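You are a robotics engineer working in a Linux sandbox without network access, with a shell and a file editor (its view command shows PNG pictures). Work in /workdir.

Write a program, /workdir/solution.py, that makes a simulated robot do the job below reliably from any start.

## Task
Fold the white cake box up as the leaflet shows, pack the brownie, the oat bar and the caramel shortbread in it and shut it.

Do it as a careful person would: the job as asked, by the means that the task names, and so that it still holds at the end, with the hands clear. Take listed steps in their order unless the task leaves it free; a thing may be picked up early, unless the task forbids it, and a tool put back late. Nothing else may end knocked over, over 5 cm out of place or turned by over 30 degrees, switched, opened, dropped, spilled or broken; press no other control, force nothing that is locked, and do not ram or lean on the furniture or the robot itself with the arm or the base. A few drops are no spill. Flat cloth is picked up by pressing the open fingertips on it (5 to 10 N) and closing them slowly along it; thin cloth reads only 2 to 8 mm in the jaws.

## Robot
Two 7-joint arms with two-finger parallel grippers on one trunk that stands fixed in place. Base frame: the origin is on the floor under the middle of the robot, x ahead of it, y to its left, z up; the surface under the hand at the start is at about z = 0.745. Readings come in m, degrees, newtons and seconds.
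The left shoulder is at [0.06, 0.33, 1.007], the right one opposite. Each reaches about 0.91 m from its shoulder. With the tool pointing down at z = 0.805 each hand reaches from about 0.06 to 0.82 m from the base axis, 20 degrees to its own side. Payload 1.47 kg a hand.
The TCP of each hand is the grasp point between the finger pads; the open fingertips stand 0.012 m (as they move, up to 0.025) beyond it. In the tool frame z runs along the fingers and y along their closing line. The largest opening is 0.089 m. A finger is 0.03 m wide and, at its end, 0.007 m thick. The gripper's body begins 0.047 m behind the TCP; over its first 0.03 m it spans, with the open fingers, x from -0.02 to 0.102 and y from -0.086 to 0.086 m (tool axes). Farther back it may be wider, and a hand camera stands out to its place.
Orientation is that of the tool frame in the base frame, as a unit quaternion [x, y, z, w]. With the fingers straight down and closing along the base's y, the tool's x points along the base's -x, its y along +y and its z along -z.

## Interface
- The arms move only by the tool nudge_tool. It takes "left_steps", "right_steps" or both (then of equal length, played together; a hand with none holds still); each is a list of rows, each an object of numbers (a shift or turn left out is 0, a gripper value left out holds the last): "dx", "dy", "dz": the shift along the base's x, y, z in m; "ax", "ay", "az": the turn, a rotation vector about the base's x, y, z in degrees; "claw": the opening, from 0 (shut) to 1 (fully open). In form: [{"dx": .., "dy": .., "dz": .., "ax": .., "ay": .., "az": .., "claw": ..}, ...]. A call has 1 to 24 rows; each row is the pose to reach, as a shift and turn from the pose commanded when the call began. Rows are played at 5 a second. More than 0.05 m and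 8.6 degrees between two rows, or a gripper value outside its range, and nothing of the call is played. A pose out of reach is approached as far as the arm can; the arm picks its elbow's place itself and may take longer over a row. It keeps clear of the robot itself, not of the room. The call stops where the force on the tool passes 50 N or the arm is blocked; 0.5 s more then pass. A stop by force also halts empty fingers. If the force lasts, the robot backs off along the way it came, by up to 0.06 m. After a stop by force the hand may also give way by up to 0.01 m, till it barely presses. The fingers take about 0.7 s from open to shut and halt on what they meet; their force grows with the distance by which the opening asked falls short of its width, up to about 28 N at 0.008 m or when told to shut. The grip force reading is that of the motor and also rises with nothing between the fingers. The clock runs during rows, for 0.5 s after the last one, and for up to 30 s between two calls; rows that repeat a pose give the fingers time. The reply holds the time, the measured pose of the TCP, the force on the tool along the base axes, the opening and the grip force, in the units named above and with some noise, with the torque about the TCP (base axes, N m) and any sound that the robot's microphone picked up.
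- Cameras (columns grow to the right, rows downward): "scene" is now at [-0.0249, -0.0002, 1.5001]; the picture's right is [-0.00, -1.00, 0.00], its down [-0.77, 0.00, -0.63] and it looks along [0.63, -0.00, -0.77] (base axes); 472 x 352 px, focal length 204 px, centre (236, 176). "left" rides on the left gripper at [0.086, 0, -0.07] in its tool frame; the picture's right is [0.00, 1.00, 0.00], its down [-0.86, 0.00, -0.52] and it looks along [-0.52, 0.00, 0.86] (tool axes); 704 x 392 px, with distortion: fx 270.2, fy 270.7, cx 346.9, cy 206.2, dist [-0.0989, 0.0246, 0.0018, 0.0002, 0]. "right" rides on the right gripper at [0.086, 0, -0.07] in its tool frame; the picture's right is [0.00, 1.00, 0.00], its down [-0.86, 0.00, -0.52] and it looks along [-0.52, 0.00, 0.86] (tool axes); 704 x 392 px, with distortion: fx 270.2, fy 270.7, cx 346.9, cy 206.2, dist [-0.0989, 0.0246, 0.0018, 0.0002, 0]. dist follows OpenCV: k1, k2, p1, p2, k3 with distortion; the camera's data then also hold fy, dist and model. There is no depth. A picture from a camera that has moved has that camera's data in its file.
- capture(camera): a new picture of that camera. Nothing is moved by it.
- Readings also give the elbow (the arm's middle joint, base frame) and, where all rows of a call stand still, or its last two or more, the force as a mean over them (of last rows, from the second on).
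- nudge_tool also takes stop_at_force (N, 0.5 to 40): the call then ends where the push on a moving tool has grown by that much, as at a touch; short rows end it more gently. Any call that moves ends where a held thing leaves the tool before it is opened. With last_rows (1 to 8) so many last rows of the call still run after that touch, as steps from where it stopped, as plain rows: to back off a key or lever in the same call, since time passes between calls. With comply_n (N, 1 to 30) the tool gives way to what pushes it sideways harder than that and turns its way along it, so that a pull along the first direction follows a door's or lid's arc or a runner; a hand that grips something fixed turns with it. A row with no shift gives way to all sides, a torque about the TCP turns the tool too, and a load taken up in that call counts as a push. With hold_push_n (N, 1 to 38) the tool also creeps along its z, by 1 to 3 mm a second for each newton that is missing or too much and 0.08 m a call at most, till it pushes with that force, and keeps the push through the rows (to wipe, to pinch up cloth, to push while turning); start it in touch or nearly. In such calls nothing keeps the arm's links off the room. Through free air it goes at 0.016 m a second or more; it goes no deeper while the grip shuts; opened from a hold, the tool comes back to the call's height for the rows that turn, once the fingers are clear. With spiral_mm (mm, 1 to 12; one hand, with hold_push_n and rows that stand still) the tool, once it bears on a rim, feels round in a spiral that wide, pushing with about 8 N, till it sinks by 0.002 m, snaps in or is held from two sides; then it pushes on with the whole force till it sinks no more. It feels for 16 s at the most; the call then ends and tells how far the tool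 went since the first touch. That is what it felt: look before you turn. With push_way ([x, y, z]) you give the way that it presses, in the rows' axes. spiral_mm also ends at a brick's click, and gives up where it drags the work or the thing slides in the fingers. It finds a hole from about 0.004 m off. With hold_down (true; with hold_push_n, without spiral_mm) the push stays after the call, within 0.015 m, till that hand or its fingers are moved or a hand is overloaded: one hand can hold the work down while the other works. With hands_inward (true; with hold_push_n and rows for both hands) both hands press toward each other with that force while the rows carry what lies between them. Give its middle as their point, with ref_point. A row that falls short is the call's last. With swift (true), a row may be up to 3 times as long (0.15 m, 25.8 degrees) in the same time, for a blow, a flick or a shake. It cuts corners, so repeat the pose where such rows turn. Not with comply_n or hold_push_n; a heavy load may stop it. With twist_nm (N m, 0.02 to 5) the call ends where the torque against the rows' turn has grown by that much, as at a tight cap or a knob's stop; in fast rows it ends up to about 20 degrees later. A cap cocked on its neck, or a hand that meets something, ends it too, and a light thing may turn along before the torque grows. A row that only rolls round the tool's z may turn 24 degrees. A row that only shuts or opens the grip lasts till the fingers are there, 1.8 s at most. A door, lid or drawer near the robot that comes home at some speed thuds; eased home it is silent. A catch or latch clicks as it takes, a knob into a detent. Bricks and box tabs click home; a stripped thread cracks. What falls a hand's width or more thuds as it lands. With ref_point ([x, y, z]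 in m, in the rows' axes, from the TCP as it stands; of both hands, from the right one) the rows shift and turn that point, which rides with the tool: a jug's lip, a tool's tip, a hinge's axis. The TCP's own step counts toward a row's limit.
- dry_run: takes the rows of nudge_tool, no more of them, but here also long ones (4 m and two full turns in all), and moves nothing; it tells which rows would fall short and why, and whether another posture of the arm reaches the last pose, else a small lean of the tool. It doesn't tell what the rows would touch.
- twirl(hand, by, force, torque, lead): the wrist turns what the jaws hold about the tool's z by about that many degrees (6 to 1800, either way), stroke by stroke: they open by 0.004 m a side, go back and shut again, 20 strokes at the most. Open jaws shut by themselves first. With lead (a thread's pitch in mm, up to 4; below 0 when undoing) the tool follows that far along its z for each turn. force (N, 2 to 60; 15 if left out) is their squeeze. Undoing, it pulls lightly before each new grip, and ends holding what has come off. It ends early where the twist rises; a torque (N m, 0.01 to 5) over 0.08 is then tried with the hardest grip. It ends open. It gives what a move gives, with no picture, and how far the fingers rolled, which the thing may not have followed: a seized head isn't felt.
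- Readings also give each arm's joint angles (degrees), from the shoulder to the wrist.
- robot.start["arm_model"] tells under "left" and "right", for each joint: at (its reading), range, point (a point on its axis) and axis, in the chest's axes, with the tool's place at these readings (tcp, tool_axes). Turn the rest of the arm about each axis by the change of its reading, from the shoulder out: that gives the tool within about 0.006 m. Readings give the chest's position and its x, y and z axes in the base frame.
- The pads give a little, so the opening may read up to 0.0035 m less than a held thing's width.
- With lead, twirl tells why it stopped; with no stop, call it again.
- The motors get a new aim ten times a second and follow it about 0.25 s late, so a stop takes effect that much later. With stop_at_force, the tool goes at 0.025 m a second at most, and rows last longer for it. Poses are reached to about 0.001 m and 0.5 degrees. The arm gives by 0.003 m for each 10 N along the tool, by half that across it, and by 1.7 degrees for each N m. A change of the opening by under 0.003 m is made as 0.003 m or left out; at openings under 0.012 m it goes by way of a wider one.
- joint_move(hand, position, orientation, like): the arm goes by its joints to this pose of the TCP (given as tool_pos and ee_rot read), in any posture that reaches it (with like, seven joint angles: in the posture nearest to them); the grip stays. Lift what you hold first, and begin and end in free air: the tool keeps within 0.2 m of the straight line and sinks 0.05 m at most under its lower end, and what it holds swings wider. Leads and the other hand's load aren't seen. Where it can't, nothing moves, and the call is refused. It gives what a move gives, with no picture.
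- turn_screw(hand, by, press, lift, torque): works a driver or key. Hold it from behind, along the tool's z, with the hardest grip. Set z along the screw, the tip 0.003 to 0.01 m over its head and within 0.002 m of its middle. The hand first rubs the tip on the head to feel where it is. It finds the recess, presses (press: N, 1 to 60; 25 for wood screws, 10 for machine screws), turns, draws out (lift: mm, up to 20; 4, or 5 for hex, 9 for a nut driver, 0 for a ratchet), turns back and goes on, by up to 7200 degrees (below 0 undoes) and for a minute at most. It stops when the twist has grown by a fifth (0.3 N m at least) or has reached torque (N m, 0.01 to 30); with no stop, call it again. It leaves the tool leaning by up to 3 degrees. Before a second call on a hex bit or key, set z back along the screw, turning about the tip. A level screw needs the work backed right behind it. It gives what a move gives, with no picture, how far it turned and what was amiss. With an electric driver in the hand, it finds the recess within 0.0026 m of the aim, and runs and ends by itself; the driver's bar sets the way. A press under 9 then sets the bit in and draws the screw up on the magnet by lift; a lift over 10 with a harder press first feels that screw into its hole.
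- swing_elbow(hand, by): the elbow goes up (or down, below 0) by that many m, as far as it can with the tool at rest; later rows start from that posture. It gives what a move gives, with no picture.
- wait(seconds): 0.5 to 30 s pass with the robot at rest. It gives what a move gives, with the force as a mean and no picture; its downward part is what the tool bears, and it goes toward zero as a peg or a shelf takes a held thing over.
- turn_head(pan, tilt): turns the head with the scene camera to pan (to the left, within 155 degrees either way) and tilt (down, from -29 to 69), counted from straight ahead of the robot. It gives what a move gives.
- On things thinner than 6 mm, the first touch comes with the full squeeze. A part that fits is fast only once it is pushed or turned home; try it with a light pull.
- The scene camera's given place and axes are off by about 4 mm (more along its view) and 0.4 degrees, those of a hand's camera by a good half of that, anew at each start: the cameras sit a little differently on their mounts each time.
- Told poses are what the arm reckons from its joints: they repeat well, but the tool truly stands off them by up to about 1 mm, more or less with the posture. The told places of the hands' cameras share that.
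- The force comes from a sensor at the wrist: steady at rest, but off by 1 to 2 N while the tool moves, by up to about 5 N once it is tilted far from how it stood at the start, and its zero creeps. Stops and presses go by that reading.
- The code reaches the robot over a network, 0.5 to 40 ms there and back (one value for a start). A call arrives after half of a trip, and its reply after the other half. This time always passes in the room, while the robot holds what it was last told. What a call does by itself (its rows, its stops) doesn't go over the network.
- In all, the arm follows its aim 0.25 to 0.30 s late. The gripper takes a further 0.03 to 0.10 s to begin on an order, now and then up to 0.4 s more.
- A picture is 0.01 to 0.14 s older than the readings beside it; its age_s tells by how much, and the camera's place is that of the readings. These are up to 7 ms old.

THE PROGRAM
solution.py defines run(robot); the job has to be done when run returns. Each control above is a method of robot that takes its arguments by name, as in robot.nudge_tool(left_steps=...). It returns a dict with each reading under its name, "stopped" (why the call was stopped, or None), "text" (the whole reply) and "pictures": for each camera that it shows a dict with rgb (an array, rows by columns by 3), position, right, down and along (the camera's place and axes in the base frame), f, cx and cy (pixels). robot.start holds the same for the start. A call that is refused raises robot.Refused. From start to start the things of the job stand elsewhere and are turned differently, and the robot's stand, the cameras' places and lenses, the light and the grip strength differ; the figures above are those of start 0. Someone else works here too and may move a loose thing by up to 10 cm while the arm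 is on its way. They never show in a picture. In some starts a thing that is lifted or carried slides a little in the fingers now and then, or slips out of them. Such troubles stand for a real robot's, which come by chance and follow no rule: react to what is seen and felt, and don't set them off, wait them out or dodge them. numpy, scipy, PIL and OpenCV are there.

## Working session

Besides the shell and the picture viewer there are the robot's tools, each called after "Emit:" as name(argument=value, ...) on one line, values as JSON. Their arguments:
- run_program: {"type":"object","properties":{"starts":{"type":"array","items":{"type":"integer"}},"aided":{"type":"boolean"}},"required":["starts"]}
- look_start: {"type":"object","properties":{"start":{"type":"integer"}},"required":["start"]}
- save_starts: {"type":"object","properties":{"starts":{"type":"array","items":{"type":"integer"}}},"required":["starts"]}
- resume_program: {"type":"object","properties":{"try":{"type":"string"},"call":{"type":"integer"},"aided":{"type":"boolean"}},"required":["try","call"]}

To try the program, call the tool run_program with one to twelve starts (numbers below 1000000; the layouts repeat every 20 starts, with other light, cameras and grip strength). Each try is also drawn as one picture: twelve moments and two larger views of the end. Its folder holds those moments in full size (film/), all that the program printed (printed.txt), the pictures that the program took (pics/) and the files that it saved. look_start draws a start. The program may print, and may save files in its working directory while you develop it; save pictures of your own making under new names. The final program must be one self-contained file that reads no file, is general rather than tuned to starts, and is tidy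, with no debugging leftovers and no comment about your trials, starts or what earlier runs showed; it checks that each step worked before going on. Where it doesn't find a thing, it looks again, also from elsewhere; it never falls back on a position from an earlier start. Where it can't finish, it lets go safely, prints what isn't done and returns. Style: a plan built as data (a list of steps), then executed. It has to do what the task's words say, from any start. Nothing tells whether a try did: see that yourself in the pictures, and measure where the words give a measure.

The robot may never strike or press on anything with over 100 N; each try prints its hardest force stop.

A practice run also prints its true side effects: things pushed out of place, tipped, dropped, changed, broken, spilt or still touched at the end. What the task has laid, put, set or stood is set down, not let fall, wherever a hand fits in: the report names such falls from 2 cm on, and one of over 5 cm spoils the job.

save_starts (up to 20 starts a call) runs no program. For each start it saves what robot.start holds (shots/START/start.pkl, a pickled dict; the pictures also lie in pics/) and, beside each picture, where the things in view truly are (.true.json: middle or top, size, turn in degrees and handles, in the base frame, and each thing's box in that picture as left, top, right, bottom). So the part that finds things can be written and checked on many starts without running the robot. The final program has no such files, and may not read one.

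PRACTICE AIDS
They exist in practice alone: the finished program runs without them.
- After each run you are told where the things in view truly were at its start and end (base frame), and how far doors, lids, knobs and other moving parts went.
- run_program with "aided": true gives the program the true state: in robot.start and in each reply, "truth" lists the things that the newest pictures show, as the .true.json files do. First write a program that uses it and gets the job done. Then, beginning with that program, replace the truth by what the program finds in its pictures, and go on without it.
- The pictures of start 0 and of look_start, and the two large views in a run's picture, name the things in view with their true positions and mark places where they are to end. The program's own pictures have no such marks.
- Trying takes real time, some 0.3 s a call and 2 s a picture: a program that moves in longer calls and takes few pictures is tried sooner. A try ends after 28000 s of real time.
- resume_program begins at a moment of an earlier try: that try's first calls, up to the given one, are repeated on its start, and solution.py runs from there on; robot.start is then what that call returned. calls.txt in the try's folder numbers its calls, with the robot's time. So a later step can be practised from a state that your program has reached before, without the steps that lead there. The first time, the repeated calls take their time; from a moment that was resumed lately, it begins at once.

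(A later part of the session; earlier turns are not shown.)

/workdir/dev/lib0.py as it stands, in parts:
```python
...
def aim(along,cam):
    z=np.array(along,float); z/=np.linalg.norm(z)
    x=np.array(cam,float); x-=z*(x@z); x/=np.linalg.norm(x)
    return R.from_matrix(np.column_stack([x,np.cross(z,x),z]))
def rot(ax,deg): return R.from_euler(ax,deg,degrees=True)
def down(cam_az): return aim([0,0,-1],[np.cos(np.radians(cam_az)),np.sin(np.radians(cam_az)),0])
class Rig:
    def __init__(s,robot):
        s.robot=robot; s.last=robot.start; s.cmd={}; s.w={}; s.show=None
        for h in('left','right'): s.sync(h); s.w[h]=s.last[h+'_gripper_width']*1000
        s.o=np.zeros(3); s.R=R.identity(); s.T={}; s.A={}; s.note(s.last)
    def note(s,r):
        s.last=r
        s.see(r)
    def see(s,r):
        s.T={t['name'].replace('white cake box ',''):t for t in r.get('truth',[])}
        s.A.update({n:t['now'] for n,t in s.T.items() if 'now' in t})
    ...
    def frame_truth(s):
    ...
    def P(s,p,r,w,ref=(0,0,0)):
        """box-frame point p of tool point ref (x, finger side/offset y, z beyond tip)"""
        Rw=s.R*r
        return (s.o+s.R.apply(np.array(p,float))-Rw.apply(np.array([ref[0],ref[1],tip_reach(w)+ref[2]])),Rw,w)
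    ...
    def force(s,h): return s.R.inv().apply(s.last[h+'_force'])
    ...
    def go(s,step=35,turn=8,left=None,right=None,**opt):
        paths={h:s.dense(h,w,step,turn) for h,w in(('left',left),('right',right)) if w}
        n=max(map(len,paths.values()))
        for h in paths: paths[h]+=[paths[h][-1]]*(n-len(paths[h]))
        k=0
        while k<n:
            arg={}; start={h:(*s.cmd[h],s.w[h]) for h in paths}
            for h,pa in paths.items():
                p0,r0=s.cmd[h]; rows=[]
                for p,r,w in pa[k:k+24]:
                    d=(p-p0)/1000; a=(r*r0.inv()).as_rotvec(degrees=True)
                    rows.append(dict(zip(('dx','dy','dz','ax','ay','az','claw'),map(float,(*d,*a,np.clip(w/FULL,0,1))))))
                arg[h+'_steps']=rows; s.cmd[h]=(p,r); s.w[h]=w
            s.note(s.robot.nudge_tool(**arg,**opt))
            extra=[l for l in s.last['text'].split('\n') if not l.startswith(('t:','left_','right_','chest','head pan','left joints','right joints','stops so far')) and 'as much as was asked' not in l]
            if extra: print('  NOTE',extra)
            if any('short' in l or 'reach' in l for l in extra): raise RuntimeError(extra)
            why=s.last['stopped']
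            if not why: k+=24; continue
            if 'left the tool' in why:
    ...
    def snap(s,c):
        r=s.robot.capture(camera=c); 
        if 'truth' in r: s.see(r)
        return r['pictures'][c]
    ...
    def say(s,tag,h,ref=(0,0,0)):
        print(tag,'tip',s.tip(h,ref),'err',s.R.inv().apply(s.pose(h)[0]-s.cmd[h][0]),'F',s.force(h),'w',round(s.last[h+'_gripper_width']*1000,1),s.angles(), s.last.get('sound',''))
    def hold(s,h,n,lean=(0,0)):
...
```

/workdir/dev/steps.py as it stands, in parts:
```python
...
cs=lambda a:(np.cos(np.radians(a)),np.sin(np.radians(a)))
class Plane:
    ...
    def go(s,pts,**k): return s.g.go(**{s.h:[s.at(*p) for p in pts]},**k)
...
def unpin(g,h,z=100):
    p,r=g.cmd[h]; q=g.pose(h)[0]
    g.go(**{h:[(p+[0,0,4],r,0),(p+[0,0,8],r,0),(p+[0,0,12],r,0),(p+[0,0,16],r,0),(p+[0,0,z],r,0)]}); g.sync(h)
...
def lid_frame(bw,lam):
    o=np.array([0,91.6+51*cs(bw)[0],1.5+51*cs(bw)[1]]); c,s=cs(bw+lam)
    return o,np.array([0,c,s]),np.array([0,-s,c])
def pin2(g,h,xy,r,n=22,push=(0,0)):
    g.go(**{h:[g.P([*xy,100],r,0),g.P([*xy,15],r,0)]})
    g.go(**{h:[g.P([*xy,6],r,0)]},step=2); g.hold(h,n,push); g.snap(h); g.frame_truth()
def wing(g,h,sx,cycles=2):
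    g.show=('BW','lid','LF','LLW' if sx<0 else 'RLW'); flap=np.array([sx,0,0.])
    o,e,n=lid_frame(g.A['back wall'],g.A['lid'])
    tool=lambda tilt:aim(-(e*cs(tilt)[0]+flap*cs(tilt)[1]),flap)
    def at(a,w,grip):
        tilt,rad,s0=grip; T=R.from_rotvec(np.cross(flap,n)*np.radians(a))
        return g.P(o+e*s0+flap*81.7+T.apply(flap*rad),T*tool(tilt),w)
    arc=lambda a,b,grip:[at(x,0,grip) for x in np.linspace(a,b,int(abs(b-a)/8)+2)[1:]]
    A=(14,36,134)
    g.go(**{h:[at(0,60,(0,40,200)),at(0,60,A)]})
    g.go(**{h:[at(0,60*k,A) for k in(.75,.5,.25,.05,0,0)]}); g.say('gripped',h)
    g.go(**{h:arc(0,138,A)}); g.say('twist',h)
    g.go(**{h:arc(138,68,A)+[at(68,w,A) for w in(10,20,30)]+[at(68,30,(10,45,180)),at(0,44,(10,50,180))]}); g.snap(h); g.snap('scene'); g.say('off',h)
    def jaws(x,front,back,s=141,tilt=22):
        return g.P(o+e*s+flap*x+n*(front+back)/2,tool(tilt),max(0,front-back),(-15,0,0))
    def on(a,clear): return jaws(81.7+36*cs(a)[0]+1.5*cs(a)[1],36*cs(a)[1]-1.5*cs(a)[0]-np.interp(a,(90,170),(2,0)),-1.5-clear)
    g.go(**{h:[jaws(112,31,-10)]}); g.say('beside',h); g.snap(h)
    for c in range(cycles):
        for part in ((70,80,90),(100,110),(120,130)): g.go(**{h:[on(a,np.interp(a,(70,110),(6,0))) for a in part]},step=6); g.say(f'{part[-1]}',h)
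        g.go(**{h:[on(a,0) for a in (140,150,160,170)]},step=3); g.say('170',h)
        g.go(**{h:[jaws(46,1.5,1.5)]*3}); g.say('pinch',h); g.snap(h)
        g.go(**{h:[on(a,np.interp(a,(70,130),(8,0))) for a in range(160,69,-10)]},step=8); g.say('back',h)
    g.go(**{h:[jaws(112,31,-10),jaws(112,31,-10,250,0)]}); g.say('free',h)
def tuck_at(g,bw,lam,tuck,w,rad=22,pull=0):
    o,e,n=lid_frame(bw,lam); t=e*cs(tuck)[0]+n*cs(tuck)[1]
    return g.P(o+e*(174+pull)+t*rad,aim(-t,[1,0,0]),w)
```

Emit:
resume_program(try="040_start2", call=201, aided=true)

```text
start 2: the program ran to its end; ended at 481 s after 54 calls; force stops 0; side effects: cake box is still touched; picture: runs/043_start2/film.png
truly, at the start (base frame, m): white cake box middle [0.518, 0.152, 0.746], turned -1.0 degrees; brownie middle [0.614, -0.191, 0.765], turned 131.0 degrees; white cake box inside top [0.518, 0.153, 0.748], turned -1.0 degrees; oat bar middle [0.542, -0.245, 0.764], turned 124.0 degrees; caramel shortbread middle [0.469, -0.298, 0.764], turned 129.0 degrees; white cake box left side middle [0.406, 0.154, 0.746], turned to 0.0 degrees (shut 90.0, open 0.0); white cake box left front ear middle [0.403, 0.036, 0.746], turned to -0.0 degrees (shut 90.0, open 0.0); white cake box front wall middle [0.515, 0.034, 0.746], turned to -0.0 degrees (shut 90.0, open 0.0); white cake box wall top middle [0.515, 0.005, 0.746], turned to -0.0 degrees (shut 90.0, open 0.0); white cake box inner wall middle [0.514, -0.023, 0.746], turned to 0.0 degrees (shut 90.0, open 0.0); white cake box left back ear middle [0.408, 0.271, 0.746], turned to 0.0 degrees (shut 90.0, open 0.0); white cake box back wall middle [0.52, 0.269, 0.746], turned to -0.0 degrees (shut 90.0, open 0.0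); white cake box right side middle [0.63, 0.149, 0.746], turned to 0.0 degrees (shut 90.0, open 0.0); serving slate middle [0.542, -0.245, 0.749], turned 127.0 degrees; white cake box right front ear middle [0.627, 0.032, 0.746], turned to -0.0 degrees (shut 90.0, open 0.0); white cake box right back ear middle [0.632, 0.266, 0.746], turned to 0.0 degrees (shut 90.0, open 0.0)
truly, at the end (base frame, m): white cake box middle [0.51, 0.156, 0.746], turned 0.0 degrees; brownie middle [0.614, -0.191, 0.765], turned 131.0 degrees; white cake box inside top [0.51, 0.158, 0.748], turned 0.0 degrees; oat bar middle [0.542, -0.245, 0.764], turned 124.0 degrees; caramel shortbread middle [0.469, -0.298, 0.764], turned 129.0 degrees; white cake box right side middle [0.597, 0.156, 0.772], turned to 88.6 degrees (shut 90.0, open 0.0); white cake box right back ear middle [0.569, 0.245, 0.773], turned to 88.2 degrees (shut 90.0, open 0.0); white cake box left back ear middle [0.452, 0.245, 0.772], turned to 88.3 degrees (shut 90.0, open 0.0); white cake box left side middle [0.424, 0.156, 0.772], turned to 90.1 degrees (shut 90.0, open 0.0); white cake box back wall middle [0.51, 0.27, 0.759], turned to 29.1 degrees (shut 90.0, open 0.0); white cake box inner wall middle [0.51, 0.071, 0.774], turned to 101.0 degrees (shut 90.0, open 0.0); white cake box front wall middle [0.51, 0.064, 0.772], turned to 89.6 degrees (shut 90.0, open 0.0); white cake box wall top middle [0.51, 0.067, 0.798], turned to 78.0 degrees (shut 90.0, open 0.0); white cake box lid flap middle [0.511, 0.382, 0.943], turned to -6.7 degrees (shut 90.0, open 0.0); white cake box lid middle [0.511, 0.332, 0.848], turned to 33.9 degrees (shut 90.0, open 0.0); white cake box right lid wing middle [0.592, 0.315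, 0.86], turned to 91.4 degrees (shut 90.0, open 0.0)
truly, parts that move: white cake box left side turns from 90 (shut) to 0 (open) degrees: 0 at the start, 0 to 90.2 on the way, 90.1 at the end; white cake box left front ear turns from 90 (shut) to 0 (open) degrees: -0 at the start, -0 to -0 on the way, -0 at the end; white cake box front wall turns from 90 (shut) to 0 (open) degrees: -0 at the start, -0 to 89.6 on the way, 89.6 at the end; white cake box wall top turns from 90 (shut) to 0 (open) degrees: -0 at the start, -0 to 78.2 on the way, 78 at the end; white cake box inner wall turns from 90 (shut) to 0 (open) degrees: 0 at the start, 0 to 101 on the way, 101 at the end; white cake box left back ear turns from 90 (shut) to 0 (open) degrees: 0 at the start, 0 to 88.4 on the way, 88.3 at the end; white cake box back wall turns from 90 (shut) to 0 (open) degrees: -0 at the start, -0 to 31.9 on the way, 29.1 at the end; white cake box right side turns from 90 (shut) to 0 (open) degrees: 0 at the start, 0 to 88.7 on the way, 88.6 at the end
 ] F [5.2 0.6 0.6] w 9.9 BW=31 lid=33 LF=-1 RLW=167 | [0 1 1] 0 t0 
pinch tip [ 62.1 193.  150.4] err [ 2.2 -0.1  1.8] F [4.3 0.9 1.1] w 7.5 BW=31 lid=34 LF=-1 RLW=172 | [0 1 1] 0 t0 
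back tip [109.6 184.6 154.7] err [ 0.2 -0.3  1.7] F [-0.3  0.2  0.5] w 40.0 BW=29 lid=34 LF=-1 RLW=91 | [0 1 1] 0 t0 
free tip [127.5 233.9 257.2] err [ 0.5 -1.   1. ] F [-0.3  0.7  0.9] w 39.7 BW=29 lid=34 LF=-1 RLW=91 | [0 1 1] 0 t0 
{'inner wall': 100.9, 'lid flap': -0.7, 'right side': 88.6, 'front wall': 89.6, 'wall top': 78.1, 'left side': 90.1, 'right front ear': 89.6, 'right back ear': 88.2, 'left back ear': 88.3, 'back wall': 29.1, 'lid': 34.4, 'right lid wing': 91.4} [-18.5, 26.6, 2.1, 74.4, 23.9, 87.1, -19.4]
 hold 2 tip [ 3.4 32.7  3.7] err [-0.2  0.4  0. ] F [ 1.1  0.5 29.3] w 0.0 BW=29 lid=34 LF=-1 | [0 1 1] 0 t0 
frame [510.2 155.6 745. ] 0.16
[51.7, -50.9, -61.3, 128.7, -16.6, 81.2, -175.4]
gripped tip [-117.1  196.4  146.9] err [0.5 0.4 0.9] F [1.1 1.2 1.6] w 2.9 BW=29 lid=35 LF=-1 | [0 0 1] 0 t0 
twist tip [-56.7 173.9 155.9] err [-1.5 -0.6 -0.8] F [-8.9  2.5  2.3] w 3.2 BW=26 LLW=137 lid=38 LF=-25 | [0 0 1] 0 t0 
off tip [-131.1  215.8  188.3] err [ 0.6 -0.7  0.9] F [0.2 0.4 0.6] w 44.1 BW=29 LLW=69 lid=36 LF=-8 | [0 0 1] 0 t0 
beside tip [-124.9  187.5  153.6] err [1.  0.3 1.5] F [0.3 0.8 0.9] w 40.9 BW=29 LLW=69 lid=36 LF=-8 | [0 0 1] 0 t0 
90 tip [-96.8 182.6 154.7] err [ 0.4 -0.8  0.7] F [-1.6  0.7  1.2] w 38.0 BW=30 LLW=90 lid=35 LF=-8 | [0 0 1] 0 t0 
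110 tip [-84.9 182.5 155.3] err [-0.1 -0.1  0.9] F [-2.7  0.4  0.6] w 33.9 BW=30 LLW=111 lid=35 LF=-8 | [0 0 1] 0 t0 
130 tip [-73.9 184.2 153.7] err [-0.2 -0.8  0.5] F [-4.5  0.6  1.5] w 29.3 BW=28 LLW=129 lid=36 LF=-8 | [0 0 1] 0 t0 
170 tip [-61.2 193.3 149.3] err [-0.6 -0.5  0.6] F [-4.8  1.   1.3] w 9.9 BW=29 LLW=168 lid=35 LF=-7 | [0 0 1] 0 t0 
pinch tip [-60.2 194.1 149. ] err [-0.4 -0.9  1.3] F [-3.6  0.9  1.6] w 7.5 BW=29 LLW=172 lid=35 LF=-7 | [0 0 1] 0 t0 
back tip [-108.5  186.1  153.7] err [ 0.8 -0.8  1.3] F [0.6 0.6 0.7] w 41.2 BW=29 LLW=92 lid=34 LF=-7 | [0 0 1] 0 t0 
free tip [-126.5  238.2  255.9] err [ 0.5 -0.2  1.2] F [-0.1  0.4  0.3] w 41.2 BW=29 lid=34 LF=-7 | [0 0 1] 0 t0 
{'inner wall': 101.0, 'lid flap': -6.7, 'right side': 88.6, 'front wall': 89.6, 'wall top': 78.0, 'left side': 90.1, 'right front ear': 89.6, 'right back ear': 88.2, 'left back ear': 88.3, 'back wall': 29.1, 'lid': 33.9, 'right lid wing': 91.4, 'left lid wing': 91.9} [60.6, -66.5, -60.0, 128.4, -28.1, 88.0, -161.2]
```

```bash
cd /workdir && cut -c1-200 runs/043_start2/printed.txt
```

```text
frame [510.2 154.2 745. ] 0.0
pin tip [ 6.1 -0.3  3.5] err [0. 0. 0.] F [ 0.2 -1.  22.3] w 0.0 BW=29 FW=90 IW=101 LBE=88 LS=90 lid=37 LF=-1 RBE=88 RFE=90 RS=89 WT=78 | [0 0 1] 0 t0 
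 hold 1 tip [ 3.  33.3  3.7] err [ 2.7  2.6 -2.7] F [-2.8  0.3 27.7] w 0.0 BW=29 FW=90 IW=101 LBE=88 LS=90 lid=35 LF=-1 RBE=88 RFE=90 RS=89 WT=78 | [0 1 1] 0 t0 
frame [509.8 155.2 745. ] 0.0
gripped tip [118.4 193.6 148.5] err [ 0.7 -0.5  1.5] F [0.5 0.  0.3] w 3.2 BW=30 LF=-1 | [0 0 1] 0 t0 
twist tip [ 57.5 174.4 159.2] err [2.3 1.8 1.9] F [6.1 2.  1. ] w 4.9 BW=32 lid=31 LF=-14 RLW=134 | [0 0 1] 0 t0 
off tip [132.5 213.2 190.2] err [ 0.8 -0.9  1.7] F [0.3 0.3 0.9] w 42.9 BW=30 lid=34 LF=-1 RLW=67 | [0 0 1] 0 t0 
beside tip [126.3 184.6 153.8] err [ 0.1 -0.8  0.6] F [-0.1  0.2  0.2] w 42.9 BW=30 lid=34 LF=-1 RLW=67 | [0 0 1] 0 t0 
90 tip [ 98.2 181.1 155.5] err [ 1.  -0.5  0.6] F [ 1.4  0.  -0.3] w 39.7 BW=30 lid=34 LF=-1 RLW=89 | [0 0 1] 0 t0 
110 tip [ 85.7 180.8 156.5] err [0.9 0.2 1.3] F [2.8 0.2 0.3] w 33.6 BW=31 lid=33 LF=-1 RLW=109 | [0 0 1] 0 t0 
130 tip [ 75.7 182.9 155.1] err [ 2.  -0.1  1.1] F [3.8 0.3 0.5] w 28.7 BW=30 lid=34 LF=-1 RLW=127 | [0 1 1] 0 t0 
170 tip [ 63.1 192.1 151.6] err [2.4 0.1 2. ] F [5.2 0.6 0.6] w 9.9 BW=31 lid=33 LF=-1 RLW=167 | [0 1 1] 0 t0 
pinch tip [ 62.1 193.  150.4] err [ 2.2 -0.1  1.8] F [4.3 0.9 1.1] w 7.5 BW=31 lid=34 LF=-1 RLW=172 | [0 1 1] 0 t0 
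back tip [109.6 184.6 154.7] err [ 0.2 -0.3  1.7] F [-0.3  0.2  0.5] w 40.0 BW=29 lid=34 LF=-1 RLW=91 | [0 1 1] 0 t0 
free tip [127.5 233.9 257.2] err [ 0.5 -1.   1. ] F [-0.3  0.7  0.9] w 39.7 BW=29 lid=34 LF=-1 RLW=91 | [0 1 1] 0 t0 
{'inner wall': 100.9, 'lid flap': -0.7, 'right side': 88.6, 'front wall': 89.6, 'wall top': 78.1, 'left side': 90.1, 'right front ear': 89.6, 'right back ear': 88.2, 'left back ear': 88.3, 'back wall'
 hold 2 tip [ 3.4 32.7  3.7] err [-0.2  0.4  0. ] F [ 1.1  0.5 29.3] w 0.0 BW=29 lid=34 LF=-1 | [0 1 1] 0 t0 
frame [510.2 155.6 745. ] 0.16
[51.7, -50.9, -61.3, 128.7, -16.6, 81.2, -175.4]
gripped tip [-117.1  196.4  146.9] err [0.5 0.4 0.9] F [1.1 1.2 1.6] w 2.9 BW=29 lid=35 LF=-1 | [0 0 1] 0 t0 
twist tip [-56.7 173.9 155.9] err [-1.5 -0.6 -0.8] F [-8.9  2.5  2.3] w 3.2 BW=26 LLW=137 lid=38 LF=-25 | [0 0 1] 0 t0 
off tip [-131.1  215.8  188.3] err [ 0.6 -0.7  0.9] F [0.2 0.4 0.6] w 44.1 BW=29 LLW=69 lid=36 LF=-8 | [0 0 1] 0 t0 
beside tip [-124.9  187.5  153.6] err [1.  0.3 1.5] F [0.3 0.8 0.9] w 40.9 BW=29 LLW=69 lid=36 LF=-8 | [0 0 1] 0 t0 
90 tip [-96.8 182.6 154.7] err [ 0.4 -0.8  0.7] F [-1.6  0.7  1.2] w 38.0 BW=30 LLW=90 lid=35 LF=-8 | [0 0 1] 0 t0 
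110 tip [-84.9 182.5 155.3] err [-0.1 -0.1  0.9] F [-2.7  0.4  0.6] w 33.9 BW=30 LLW=111 lid=35 LF=-8 | [0 0 1] 0 t0 
130 tip [-73.9 184.2 153.7] err [-0.2 -0.8  0.5] F [-4.5  0.6  1.5] w 29.3 BW=28 LLW=129 lid=36 LF=-8 | [0 0 1] 0 t0 
170 tip [-61.2 193.3 149.3] err [-0.6 -0.5  0.6] F [-4.8  1.   1.3] w 9.9 BW=29 LLW=168 lid=35 LF=-7 | [0 0 1] 0 t0 
pinch tip [-60.2 194.1 149. ] err [-0.4 -0.9  1.3] F [-3.6  0.9  1.6] w 7.5 BW=29 LLW=172 lid=35 LF=-7 | [0 0 1] 0 t0 
back tip [-108.5  186.1  153.7] err [ 0.8 -0.8  1.3] F [0.6 0.6 0.7] w 41.2 BW=29 LLW=92 lid=34 LF=-7 | [0 0 1] 0 t0 
free tip [-126.5  238.2  255.9] err [ 0.5 -0.2  1.2] F [-0.1  0.4  0.3] w 41.2 BW=29 lid=34 LF=-7 | [0 0 1] 0 t0 
{'inner wall': 101.0, 'lid flap': -6.7, 'right side': 88.6, 'front wall': 89.6, 'wall top': 78.0, 'left side': 90.1, 'right front ear': 89.6, 'right back ear': 88.2, 'left back ear': 88.3, 'back wall'
```

```bash
cd /workdir
tail -n 3 runs/043_start2/calls.txt
cat > dev/e5.py <<'EOF'
def run(robot):
    g=Rig(robot); g.snap('left'); g.snap('right'); g.frame_truth(); g.w['right']=0; g.w['left']=41
    h='left'; g.snap('scene'); g.show=('BW','lid','LF','LLW','RLW','LBE','RBE')
    at=lambda *a,**k:tuck_at(g,*a,**k)
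    bw,lam=g.A['back wall'],g.A['lid']; o,e,n=lid_frame(bw,lam)
    unpin(g,'right',30); pin2(g,'right',(0,-10),rot('x',30)*down(0),22)
    g.go(left=[g.P(o+e*270+[-60,0,0],aim(-e,n),60),at(bw,lam,0,60,96),at(bw,lam,0,60,24)]+[at(bw,lam,0,w,24) for w in(45,30,15,3,0,0)]); g.say('gripped',h)
    g.go(left=[at(bw,lam+(5-lam)*min(1,a/70),a,0,24) for a in range(10,113,6)]); g.say('twist',h); g.snap('scene')
    g.go(left=[at(bw,5+(20-5)*(112-a)/57,a,0,24) for a in range(109,54,-6)]); g.say('back',h)
    g.go(left=[at(bw,20,55,w,24) for w in(10,20,40)]+[at(bw,20,55,40,90)]); g.say('free',h); g.snap(h); g.snap('scene')
    unpin(g,'right',100); g.snap('right'); g.frame_truth()
    rb=rot('x',55)*down(0)
    g.go(right=[g.P([0,-130,100],rb,0),g.P([0,-110,32],rb,0),g.P([0,-98,32],rb,0)]); g.say('backstop','right')
    bw,lam=g.A['back wall'],g.A['lid']; print(bw,lam)
    def push(b,l,off=0,s=35):
        o,e,n=lid_frame(b,l); el=np.interp(b+l,(45,100,162),(18,45,62))
        return g.P(o+e*s-n*(1.5+off),rot('x',el-90)*down(0),0,(0,7,0))
    g.go(left=[g.P([0,400,230],down(0),0),g.P([0,400,110],rot('x',-60)*down(0),0),push(bw,lam,20)]); g.say('behind',h); g.snap(h)
    for part in (((bw,lam),(45,lam+6)),((60,lam+12),(75,42)),((90,45),),((90,52),(90,60)),((90,66),(90,72))):
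        g.go(left=[push(*p) for p in part],step=6); g.snap('right'); g.say(f'{part[-1]}',h); print('    R',g.force('right'))
    g.snap('scene'); g.snap(h)
EOF
cat dev/lib0.py dev/steps.py dev/e5.py > solution.py
```

```text
253 481.2 s capture
254 481.3 s capture
255 481.3 s capture
```

Emit:
resume_program(try="043_start2", call=255, aided=true)

```text
start 2: the program crashed; ended at 520 s after 21 calls; force stops 1, the hardest at 50 N; side effects: none; picture: runs/044_start2/film.png
truly, at the start (base frame, m): white cake box middle [0.518, 0.152, 0.746], turned -1.0 degrees; brownie middle [0.614, -0.191, 0.765], turned 131.0 degrees; white cake box inside top [0.518, 0.153, 0.748], turned -1.0 degrees; oat bar middle [0.542, -0.245, 0.764], turned 124.0 degrees; caramel shortbread middle [0.469, -0.298, 0.764], turned 129.0 degrees; white cake box left side middle [0.406, 0.154, 0.746], turned to 0.0 degrees (shut 90.0, open 0.0); white cake box left front ear middle [0.403, 0.036, 0.746], turned to -0.0 degrees (shut 90.0, open 0.0); white cake box front wall middle [0.515, 0.034, 0.746], turned to -0.0 degrees (shut 90.0, open 0.0); white cake box wall top middle [0.515, 0.005, 0.746], turned to -0.0 degrees (shut 90.0, open 0.0); white cake box inner wall middle [0.514, -0.023, 0.746], turned to 0.0 degrees (shut 90.0, open 0.0); white cake box left back ear middle [0.408, 0.271, 0.746], turned to 0.0 degrees (shut 90.0, open 0.0); white cake box back wall middle [0.52, 0.269, 0.746], turned to -0.0 degrees (shut 90.0, open 0.0); white cake box right side middle [0.63, 0.149, 0.746], turned to 0.0 degrees (shut 90.0, open 0.0); serving slate middle [0.542, -0.245, 0.749], turned 127.0 degrees; white cake box right front ear middle [0.627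, 0.032, 0.746], turned to -0.0 degrees (shut 90.0, open 0.0); white cake box right back ear middle [0.632, 0.266, 0.746], turned to 0.0 degrees (shut 90.0, open 0.0)
truly, at the end (base frame, m): white cake box middle [0.5, 0.145, 0.746], turned -1.0 degrees; white cake box inside top [0.5, 0.146, 0.748], turned -1.0 degrees; caramel shortbread middle [0.469, -0.298, 0.764], turned 129.0 degrees; white cake box wall top middle [0.499, 0.056, 0.798], turned to 77.9 degrees (shut 90.0, open 0.0); white cake box front wall middle [0.499, 0.053, 0.772], turned to 89.6 degrees (shut 90.0, open 0.0); white cake box inner wall middle [0.499, 0.06, 0.774], turned to 101.1 degrees (shut 90.0, open 0.0); white cake box lid middle [0.503, 0.345, 0.824], turned to 28.9 degrees (shut 90.0, open 0.0); white cake box left front ear middle [0.442, 0.057, 0.772], turned to 89.6 degrees (shut 90.0, open 0.0); white cake box left lid wing middle [0.421, 0.334, 0.841], turned to 91.8 degrees (shut 90.0, open 0.0); white cake box right lid wing middle [0.584, 0.332, 0.841], turned to 91.3 degrees (shut 90.0, open 0.0); white cake box back wall middle [0.502, 0.261, 0.754], turned to 17.4 degrees (shut 90.0, open 0.0); white cake box lid flap middle [0.503, 0.404, 0.908], turned to 46.1 degrees (shut 90.0, open 0.0); white cake box left side middle [0.414, 0.146, 0.772], turned to 90.1 degrees (shut 90.0, open 0.0); white cake box left back ear middle [0.443, 0.234, 0.772], turned to 88.2 degrees (shut 90.0, open 0.0); white cake box right back ear middle [0.56, 0.233, 0.773], turned to 88.0 degrees (shut 90.0, open 0.0); white cake box right side middle [0.587, 0.144, 0.772], turned to 88.7 degrees (shut 90.0, open 0.0)
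truly, parts that move: white cake box left side turns from 90 (shut) to 0 (open) degrees: 0 at the start, 0 to 90.2 on the way, 90.1 at the end; white cake box left front ear turns from 90 (shut) to 0 (open) degrees: -0 at the start, -0 to 89.6 on the way, 89.6 at the end; white cake box front wall turns from 90 (shut) to 0 (open) degrees: -0 at the start, -0 to 89.6 on the way, 89.6 at the end; white cake box wall top turns from 90 (shut) to 0 (open) degrees: -0 at the start, -0 to 78.2 on the way, 77.9 at the end; white cake box inner wall turns from 90 (shut) to 0 (open) degrees: 0 at the start, 0 to 101.1 on the way, 101.1 at the end; white cake box left back ear turns from 90 (shut) to 0 (open) degrees: 0 at the start, 0 to 88.4 on the way, 88.2 at the end; white cake box back wall turns from 90 (shut) to 0 (open) degrees: -0 at the start, -0 to 31.9 on the way, 17.4 at the end; white cake box right side turns from 90 (shut) to 0 (open) degrees: 0 at the start, 0 to 88.7 on the way, 88.7 at the end
frame [510.2 155.8 745. ] 0.0
 hold 1 tip [ 2.5 -7.2  4.3] err [ 2.2  3.1 -1.5] F [-0.6  0.9 21.4] w 0.0 BW=28 LBE=88 LLW=92 lid=33 LF=-7 RBE=88 | [-6 -7  1] -1 t0 
frame [503.6 148.6 745. ] -0.32
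gripped tip [ -0.3 225.4 202.2] err [-0.3 -0.5 -0.3] F [-0.   0.3  1.1] w 3.2 BW=28 LBE=88 LLW=92 lid=35 LF=-2 RBE=88 | [ 0 -1  1] 0 t0 
twist tip [ -0.  260.2 137.1] err [-0.  -0.4  0.2] F [ 0.2 -0.5 -0.4] w 6.4 LBE=88 LLW=92 lid=32 LF=94 RBE=88 RLW=91 | [ 0 -1  1] -1 t0 
back tip [ -0.3 243.3 180.6] err [-0.3 -0.9 -0.2] F [ 1.6 -1.1 -0.1] w 3.2 BW=24 LBE=88 LLW=92 lid=26 LF=52 RBE=88 | [-1 -1  1] 0 t0 
free tip [ -0.  228.4 245. ] err [-0.1  0.2 -0.2] F [-0.1  0.4 -0.2] w 40.3 BW=19 LBE=88 LLW=92 lid=29 LF=46 RBE=88 | [-1 -1  1] 0 t0 
frame [500.2 144.8 745. ] -0.64
backstop tip [ -0.3 -97.5  31.9] err [-0.2  0.4 -0.2] F [-0.9 -0.2  0. ] w 0.0 LLW=92 lid=29 LF=46 RLW=91 | [0 0 1] -1 t0 
17.5 28.9
  NOTE ['stopped in row 20 (left hand): the force on the tool passed its limit at 50 N (the readings are from after the stop); the commanded pose is now the measured one']
Traceback (most recent call last):
  File "solution.py", line 261, in run
    g.go(left=[g.P([0,400,230],down(0),0),g.P([0,400,110],rot('x',-60)*down(0),0),push(bw,lam,20)]); g.say('behind',h); g.snap(h)
    ~~~~^^^^^^^^^^^^^^^^^^^^^^^^^^^^^^^^^^^^^^^^^^^^^^^^^^^^^^^^^^^^^^^^^^^^^^^^^^^^^^^^^^^^^^^^^^^
  File "solution.py", line 79, in go
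    raise RuntimeError(why)
RuntimeError: stopped in row 20 (left hand): the force on the tool passed its limit at 50 N (the readings are from after the stop); the commanded pose is now the measured one
```

```bash
cd /workdir && tail -n 5 runs/044_start2/calls.txt && python3 - <<'EOF'
s=open('/workdir/dev/lib0.py').read()
s=s.replace("class Rig:","""BODY=np.array([(x,y,z) for z,xs,ys in((-47,(-20,20),(-50,50)),(-90,(-38,38),(-55,55)),(-150,(-45,45),(-45,45)),(-50,(72,104),(-22,22)),(-80,(72,104),(-22,22))) for x in xs for y in ys],float)
class Rig:""")
s=s.replace("        n=max(map(len,paths.values()))\n","        for h,pa in paths.items():\n            low=min((p+r.apply(BODY))[:,2].min() for p,r,w in pa)-745\n            assert low>4,(h,low)\n        n=max(map(len,paths.values()))\n")
open('/workdir/dev/lib0.py','w').write(s)
EOF
cat > dev/e5.py <<'EOF'
def run(robot):
    g=Rig(robot); g.snap('left'); g.snap('right'); g.frame_truth(); g.w['right']=0; g.w['left']=40
    h='left'; g.snap('scene'); g.show=('BW','lid','LF','LLW','RLW','LBE','RBE')
    def push(b,l,s,el,off=0):
        o,e,n=lid_frame(b,l)
        return g.P(o+e*s-n*(1.5+off),rot('x',el-90)*down(0),0,(0,7,0))
    g.go(left=[g.P([0,350,230],rot('x',-50)*down(0),0),push(15,20,155,14,10)]); g.say('behind',h); g.snap(h)
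    for part in (((15,22,152,14),(25,30,125,24)),((35,35,90,33),(47,38,55,42)),((60,40,35,46),(75,42,35,48)),((90,45,35,52),),((90,52,35,55),(90,60,35,58)),((90,66,35,60),(90,72,35,62))):
        g.go(left=[push(*p) for p in part],step=8); g.snap('scene'); g.say(f'{part[-1]}',h); print('    R',g.force('right'))
    g.snap('right'); g.snap(h)
EOF
cat dev/lib0.py dev/steps.py dev/e5.py > solution.py
```

```text
272 511.3 s capture
273 513.2 s nudge_tool
274 513.2 s capture
275 515.4 s nudge_tool
276 520.0 s nudge_tool
```

Emit:
resume_program(try="044_start2", call=275, aided=true)

```text
start 2: the program crashed; ended at 515 s after 2 calls; force stops 0; side effects: none; picture: runs/045_start2/film.png
truly, at the start (base frame, m): white cake box middle [0.518, 0.152, 0.746], turned -1.0 degrees; brownie middle [0.614, -0.191, 0.765], turned 131.0 degrees; white cake box inside top [0.518, 0.153, 0.748], turned -1.0 degrees; oat bar middle [0.542, -0.245, 0.764], turned 124.0 degrees; caramel shortbread middle [0.469, -0.298, 0.764], turned 129.0 degrees; white cake box left side middle [0.406, 0.154, 0.746], turned to 0.0 degrees (shut 90.0, open 0.0); white cake box left front ear middle [0.403, 0.036, 0.746], turned to -0.0 degrees (shut 90.0, open 0.0); white cake box front wall middle [0.515, 0.034, 0.746], turned to -0.0 degrees (shut 90.0, open 0.0); white cake box wall top middle [0.515, 0.005, 0.746], turned to -0.0 degrees (shut 90.0, open 0.0); white cake box inner wall middle [0.514, -0.023, 0.746], turned to 0.0 degrees (shut 90.0, open 0.0); white cake box left back ear middle [0.408, 0.271, 0.746], turned to 0.0 degrees (shut 90.0, open 0.0); white cake box back wall middle [0.52, 0.269, 0.746], turned to -0.0 degrees (shut 90.0, open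 0.0); white cake box right side middle [0.63, 0.149, 0.746], turned to 0.0 degrees (shut 90.0, open 0.0); serving slate middle [0.542, -0.245, 0.749], turned 127.0 degrees; white cake box right front ear middle [0.627, 0.032, 0.746], turned to -0.0 degrees (shut 90.0, open 0.0); white cake box right back ear middle [0.632, 0.266, 0.746], turned to 0.0 degrees (shut 90.0, open 0.0)
truly, at the end (base frame, m): white cake box middle [0.5, 0.145, 0.746], turned -1.0 degrees; white cake box inside top [0.5, 0.146, 0.748], turned -1.0 degrees; caramel shortbread middle [0.469, -0.298, 0.764], turned 129.0 degrees; white cake box wall top middle [0.499, 0.056, 0.798], turned to 77.9 degrees (shut 90.0, open 0.0); white cake box front wall middle [0.499, 0.053, 0.772], turned to 89.6 degrees (shut 90.0, open 0.0); white cake box inner wall middle [0.499, 0.06, 0.774], turned to 101.1 degrees (shut 90.0, open 0.0); white cake box left front ear middle [0.442, 0.057, 0.772], turned to 89.6 degrees (shut 90.0, open 0.0); white cake box lid flap middle [0.503, 0.404, 0.908], turned to 46.1 degrees (shut 90.0, open 0.0); white cake box left side middle [0.414, 0.146, 0.772], turned to 90.1 degrees (shut 90.0, open 0.0); white cake box right side middle [0.587, 0.144, 0.772], turned to 88.7 degrees (shut 90.0, open 0.0); white cake box lid middle [0.503, 0.345, 0.824], turned to 28.9 degrees (shut 90.0, open 0.0); white cake box right lid wing middle [0.584, 0.332, 0.841], turned to 91.3 degrees (shut 90.0, open 0.0); white cake box left lid wing middle [0.421, 0.334, 0.841], turned to 91.8 degrees (shut 90.0, open 0.0); white cake box left back ear middle [0.443, 0.234, 0.772], turned to 88.2 degrees (shut 90.0, open 0.0); white cake box right back ear middle [0.56, 0.233, 0.773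], turned to 88.0 degrees (shut 90.0, open 0.0); white cake box back wall middle [0.502, 0.261, 0.754], turned to 17.4 degrees (shut 90.0, open 0.0)
truly, parts that move: white cake box left side turns from 90 (shut) to 0 (open) degrees: 0 at the start, 0 to 90.1 on the way, 90.1 at the end; white cake box left front ear turns from 90 (shut) to 0 (open) degrees: -0 at the start, -0 to 89.6 on the way, 89.6 at the end; white cake box front wall turns from 90 (shut) to 0 (open) degrees: -0 at the start, -0 to 89.6 on the way, 89.6 at the end; white cake box wall top turns from 90 (shut) to 0 (open) degrees: -0 at the start, -0 to 78 on the way, 77.9 at the end; white cake box inner wall turns from 90 (shut) to 0 (open) degrees: 0 at the start, 0 to 101.1 on the way, 101.1 at the end; white cake box left back ear turns from 90 (shut) to 0 (open) degrees: 0 at the start, 0 to 88.3 on the way, 88.2 at the end; white cake box back wall turns from 90 (shut) to 0 (open) degrees: -0 at the start, -0 to 29.1 on the way, 17.4 at the end; white cake box right side turns from 90 (shut) to 0 (open) degrees: 0 at the start, 0 to 88.7 on the way, 88.7 at the end
Traceback (most recent call last):
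  File "solution.py", line 249, in run
    g=Rig(robot); g.snap('left'); g.snap('right'); g.frame_truth(); g.w['right']=0; g.w['left']=40
                                                   ~~~~~~~~~~~~~^^
  File "solution.py", line 34, in frame_truth
    if 'lid' in s.T and abs(s.T['back wall']['now'])<1 and abs(s.T['lid']['now'])<1: A+= [(0,229.4),(0,142.6)]; B+=[s.T['lid']['centre'][:2],s.T['lid']['pivot'][:2]]
                            ~~~^^^^^^^^^^^^^
KeyError: 'back wall'
```

```bash
cd /workdir && python3 - <<'EOF'
s=open('/workdir/dev/lib0.py').read()
s=s.replace("    def see(s,r):\n        s.T={t['name'].replace('white cake box ',''):t for t in r.get('truth',[])}","    def see(s,r,keep=False):\n        s.T={**(s.T if keep else {}),**{t['name'].replace('white cake box ',''):t for t in r.get('truth',[])}}")
s=s.replace("if 'truth' in r: s.see(r)","if 'truth' in r: s.see(r,True)")
s=s.replace("if 'lid' in s.T and abs(","if 'lid' in s.T and 'back wall' in s.T and abs(")
open('/workdir/dev/lib0.py','w').write(s)
EOF
cat dev/lib0.py dev/steps.py dev/e5.py > solution.py
```

```text
(no output)
```

Emit:
resume_program(try="044_start2", call=275, aided=true)

```text
start 2: the program crashed; ended at 530 s after 16 calls; force stops 1, the hardest at 52 N; side effects: cake box front is still touched; cake box lid is still touched; picture: runs/046_start2/film.png
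truly, at the start (base frame, m): white cake box middle [0.518, 0.152, 0.746], turned -1.0 degrees; brownie middle [0.614, -0.191, 0.765], turned 131.0 degrees; white cake box inside top [0.518, 0.153, 0.748], turned -1.0 degrees; oat bar middle [0.542, -0.245, 0.764], turned 124.0 degrees; caramel shortbread middle [0.469, -0.298, 0.764], turned 129.0 degrees; white cake box left side middle [0.406, 0.154, 0.746], turned to 0.0 degrees (shut 90.0, open 0.0); white cake box left front ear middle [0.403, 0.036, 0.746], turned to -0.0 degrees (shut 90.0, open 0.0); white cake box front wall middle [0.515, 0.034, 0.746], turned to -0.0 degrees (shut 90.0, open 0.0); white cake box wall top middle [0.515, 0.005, 0.746], turned to -0.0 degrees (shut 90.0, open 0.0); white cake box inner wall middle [0.514, -0.023, 0.746], turned to 0.0 degrees (shut 90.0, open 0.0); white cake box left back ear middle [0.408, 0.271, 0.746], turned to 0.0 degrees (shut 90.0, open 0.0); white cake box back wall middle [0.52, 0.269, 0.746], turned to -0.0 degrees (shut 90.0, open 0.0); white cake box right side middle [0.63, 0.149, 0.746], turned to 0.0 degrees (shut 90.0, open 0.0); serving slate middle [0.542, -0.245, 0.749], turned 127.0 degrees; white cake box right front ear middle [0.627, 0.032, 0.746], turned to -0.0 degrees (shut 90.0, open 0.0); white cake box right back ear middle [0.632, 0.266, 0.746], turned to 0.0 degrees (shut 90.0, open 0.0)
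truly, at the end (base frame, m): white cake box middle [0.506, 0.133, 0.747], turned -1.0 degrees; brownie middle [0.614, -0.191, 0.765], turned 131.0 degrees; white cake box inside top [0.506, 0.134, 0.748], turned -1.0 degrees; caramel shortbread middle [0.469, -0.298, 0.764], turned 129.0 degrees; white cake box wall top middle [0.504, 0.045, 0.798], turned to 77.6 degrees (shut 90.0, open 0.0); white cake box front wall middle [0.504, 0.041, 0.772], turned to 90.5 degrees (shut 90.0, open 0.0); white cake box inner wall middle [0.504, 0.048, 0.774], turned to 101.4 degrees (shut 90.0, open 0.0); white cake box lid middle [0.507, 0.19, 0.864], turned to 56.6 degrees (shut 90.0, open 0.0); white cake box right front ear middle [0.562, 0.044, 0.773], turned to 90.7 degrees (shut 90.0, open 0.0); white cake box back wall middle [0.508, 0.233, 0.771], turned to 70.2 degrees (shut 90.0, open 0.0); white cake box left back ear middle [0.448, 0.216, 0.772], turned to 101.8 degrees (shut 90.0, open 0.0); white cake box right back ear middle [0.567, 0.21, 0.773], turned to 109.8 degrees (shut 90.0, open 0.0); white cake box right lid wing middle [0.589, 0.17, 0.855], turned to 88.1 degrees (shut 90.0, open 0.0); white cake box left lid wing middle [0.424, 0.173, 0.855], turned to 87.3 degrees (shut 90.0, open 0.0); white cake box left side middle [0.419, 0.134, 0.772], turned to 89.2 degrees (shut 90.0, open 0.0); white cake box right side middle [0.593, 0.131, 0.772], turned to 88.6 degrees (shut 90.0, open 0.0)
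truly, parts that move: white cake box left side turns from 90 (shut) to 0 (open) degrees: 0 at the start, 0 to 90.1 on the way, 89.2 at the end; white cake box left front ear turns from 90 (shut) to 0 (open) degrees: -0 at the start, -0 to 89.6 on the way, 89.6 at the end; white cake box front wall turns from 90 (shut) to 0 (open) degrees: -0 at the start, -0 to 90.5 on the way, 90.5 at the end; white cake box wall top turns from 90 (shut) to 0 (open) degrees: -0 at the start, -0 to 77.9 on the way, 77.6 at the end; white cake box inner wall turns from 90 (shut) to 0 (open) degrees: 0 at the start, 0 to 101.4 on the way, 101.4 at the end; white cake box left back ear turns from 90 (shut) to 0 (open) degrees: 0 at the start, 0 to 103.7 on the way, 101.8 at the end; white cake box back wall turns from 90 (shut) to 0 (open) degrees: -0 at the start, -0 to 70.2 on the way, 70.2 at the end; white cake box right side turns from 90 (shut) to 0 (open) degrees: 0 at the start, 0 to 88.7 on the way, 88.6 at the end
frame [500.3 144.9 745. ] -0.71
behind tip [ -0.1 276.9  88.4] err [-0.1  0.8  1. ] F [-0.4  0.4  0.4] w 0.0 BW=17 LBE=88 LLW=92 lid=29 LF=46 RBE=88 RLW=91 | [0 0 1] -1 t0 
(25, 30, 125, 24) tip [ -0.7 214.  118.1] err [-0.7  0.4 -0.1] F [-0.2  0.4  0.5] w 0.0 BW=21 LBE=88 LLW=92 lid=36 LF=46 RLW=91 | [0 0 1] -1 t0 
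    R [-0.8  0.1  0.3]
(47, 38, 55, 42) tip [ -0.9 138.   88.7] err [-0.7  0.7  0.3] F [-0.1  0.7  0. ] w 0.0 BW=37 LBE=88 LLW=92 lid=51 LF=46 RBE=88 RLW=91 | [ 0 -1  2] -1 t0 
    R [-0.8 -0.3  0.2]
(75, 42, 35, 48) tip [-0.6 96.9 79.6] err [-0.6  1.5  1.7] F [0.5 3.  2. ] w 0.0 BW=60 LBE=89 LLW=91 lid=62 RBE=93 RLW=91 | [ 0 -3  1] -1 t0 
    R [-0.7 -2.3  0. ]
(90, 45, 35, 52) tip [ 3.8 83.5 80.2] err [ 3.6 10.   6.3] F [-1.6 15.7 13.2] w 0.0 BW=64 LBE=100 LLW=90 lid=60 RBE=105 RLW=89 | [  4 -10   1] -1 t0 
    R [ -0.9 -10.7   1.7]
(90, 60, 35, 58) tip [ 4.6 81.  80.1] err [ 4.4 13.  12.6] F [-5.1 20.8 29. ] w 0.0 BW=66 LBE=104 LLW=90 lid=59 RBE=108 RLW=89 | [  5 -11   1] -1 t0 
    R [ -0.2 -11.9   1.2]
  NOTE ['stopped in row 2 (left hand): the force on the tool passed its limit at 52 N (the readings are from after the stop); the commanded pose is now the measured one']
Traceback (most recent call last):
  File "solution.py", line 256, in run
    g.go(left=[push(*p) for p in part],step=8); g.snap('scene'); g.say(f'{part[-1]}',h); print('    R',g.force('right'))
    ~~~~^^^^^^^^^^^^^^^^^^^^^^^^^^^^^^^^^^^^^^
  File "solution.py", line 83, in go
    raise RuntimeError(why)
RuntimeError: stopped in row 2 (left hand): the force on the tool passed its limit at 52 N (the readings are from after the stop); the commanded pose is now the measured one
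```

```bash
cd /workdir
python3 - <<'EOF'
s=open('/workdir/dev/steps.py').read()
i=s.index('def wing'); j=s.index('def tuck_at')
new='''def wing(g,h,sx,cycles=1):
    g.show=('BW','lid','LF','LLW' if sx<0 else 'RLW'); flap=np.array([sx,0,0.])
    o,e,n=lid_frame(g.A['back wall'],g.A['lid'])
    tool=lambda tilt:aim(-(e*cs(tilt)[0]+flap*cs(tilt)[1]),flap)
    def at(a,w,grip):
        tilt,rad,s0=grip; T=R.from_rotvec(np.cross(flap,n)*np.radians(a))
        return g.P(o+e*s0+flap*81.7+T.apply(flap*rad),T*tool(tilt),w)
    arc=lambda a,b,grip:[at(x,0,grip) for x in np.linspace(a,b,int(abs(b-a)/8)+2)[1:]]
    A=(14,36,134)
    g.go(**{h:[at(0,60,(0,40,200)),at(0,60,A)]})
    g.go(**{h:[at(0,60*k,A) for k in(.75,.5,.25,.05,0,0)]}); g.say('gripped',h)
    g.go(**{h:arc(0,126,A)}); g.say('twist',h)
    g.go(**{h:arc(126,63,A)+[at(63,w,A) for w in(10,20,30)]+[at(63,30,(10,45,180)),at(0,44,(5,50,180))]}); g.snap(h); g.snap('scene'); g.say('off',h)
    def jaws(x,front,back,s=141):
        return g.P(o+e*s+flap*x+n*(front+back)/2,tool(np.interp(x,(65,112),(22,8))),max(0,front-back),(-15,0,0))
    def on(a): return jaws(81.7+36*cs(a)[0]+1.5*cs(a)[1],36*cs(a)[1]-1.5*cs(a)[0]-np.interp(a,(90,170),(2,0)),-1.5-np.interp(a,(70,110),(8,0)))
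    g.go(**{h:[jaws(112,31,-12)]}); g.say('beside',h); g.snap(h)
    for c in range(cycles):
        g.go(**{h:[on(a) for a in range(70,131,10)]},step=6); g.say('130',h)
        g.go(**{h:[on(a) for a in (140,150,160,170)]+[jaws(46,1.5,1.5)]*3},step=3); g.say('pinch',h)
        g.go(**{h:[on(a) for a in range(160,69,-10)]},step=8)
    g.go(**{h:[jaws(112,31,-12),jaws(112,31,-12,250)]}); g.say('free',h)
def push_lid(g,b,l,s,el,off=0):
    o,e,n=lid_frame(b,l)
    return g.P(o+e*s-n*(1.5+off),rot('x',el-90)*down(0),0,(0,7,0))
'''
open('/workdir/dev/steps.py','w').write(s[:i]+new+s[j:])
EOF
cat > dev/e5.py <<'EOF'
def run(robot):
    g=Rig(robot); g.snap('left'); g.snap('right'); g.frame_truth(); g.w['right']=0; g.w['left']=0
    h='left'; g.show=('BW','lid','LF')
    at=lambda *a,**k:tuck_at(g,*a,**k)
    for c in range(2):
        g.go(left=[at(b,12,0,0,pull=3) for b in ((40,50,60,70,80,90) if c else ())+(94,99)]); g.say('up',h)
        g.go(left=[at(b,12,0,0,pull=3) for b in (90,80,70,60,50,40,32)]); g.say('back',h)
    g.go(left=[at(32,12,0,w) for w in(10,20,40,60)]+[at(32,12,0,60,70)]); g.say('free',h); g.snap(h)
    unpin(g,'right',30); pin2(g,'right',(0,25),rot('x',28)*down(0),29,(2.5,0))
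    for sx in (1,-1):
        g.snap('scene'); wing(g,h,sx,1); g.snap(h); g.snap('scene')
        if sx>0:
            o,e,n=lid_frame(g.A['back wall'],g.A['lid'])
            g.go(left=[g.P(o+e*260,aim(-e,n),60),g.P(o+e*250+[-120,0,0],aim(-e,[-1,0,0]),60)]); g.hold('right',29,(-2.5,0)); g.snap(h); g.snap('right'); g.frame_truth(); print(g.last['left_joint angles'])
    g.hold('right',25); g.snap('right'); g.frame_truth()
    g.show=('BW','lid','LF','LLW','RLW','LBE','RBE')
    bw,lam=g.A['back wall'],g.A['lid']; o,e,n=lid_frame(bw,lam)
    g.go(left=[g.P(o+e*270+[-60,0,0],aim(-e,n),60),at(bw,lam,0,60,96),at(bw,lam,0,60,24)]+[at(bw,lam,0,w,24) for w in(45,30,15,3,0,0)]); g.say('gripped',h)
    g.go(left=[at(bw,lam,a,0,24,1) for a in range(10,107,6)]); g.say('twist',h); g.snap('scene')
    g.go(left=[at(bw,lam,a,0,24,1) for a in range(100,49,-6)]); g.say('back',h)
    g.go(left=[at(bw,lam,50,w,24) for w in(10,20,40)]+[at(bw,lam,50,40,90)]); g.say('free',h); g.snap(h); g.snap('scene')
    unpin(g,'right',100); g.snap('right'); g.frame_truth()
    rb=rot('x',55)*down(0)
    g.go(right=[g.P([0,-130,100],rb,0),g.P([0,-110,32],rb,0),g.P([0,-98,32],rb,0)]); g.say('backstop','right')
    g.go(left=[g.P([0,350,230],rot('x',-50)*down(0),0),push_lid(g,18,12,160,14,10)]); g.say('behind',h); g.snap(h)
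    for part in (((20,14,155,14),(32,18,125,24)),((45,22,90,33),(57,25,65,42)),((68,27,45,46),(80,28,40,48)),((90,32,40,50),),((90,40,40,52),(90,50,40,55)),((90,60,40,58),(90,72,40,62))):
        why=g.go(left=[push_lid(g,*p) for p in part],step=8,stop_at_force=12); g.snap('scene'); g.say(f'{part[-1]}',h); print('    R',g.force('right'))
        if why: break
    g.snap('right'); g.snap(h)
EOF
cat dev/lib0.py dev/steps.py dev/e5.py > solution.py
```

```text
(no output)
```

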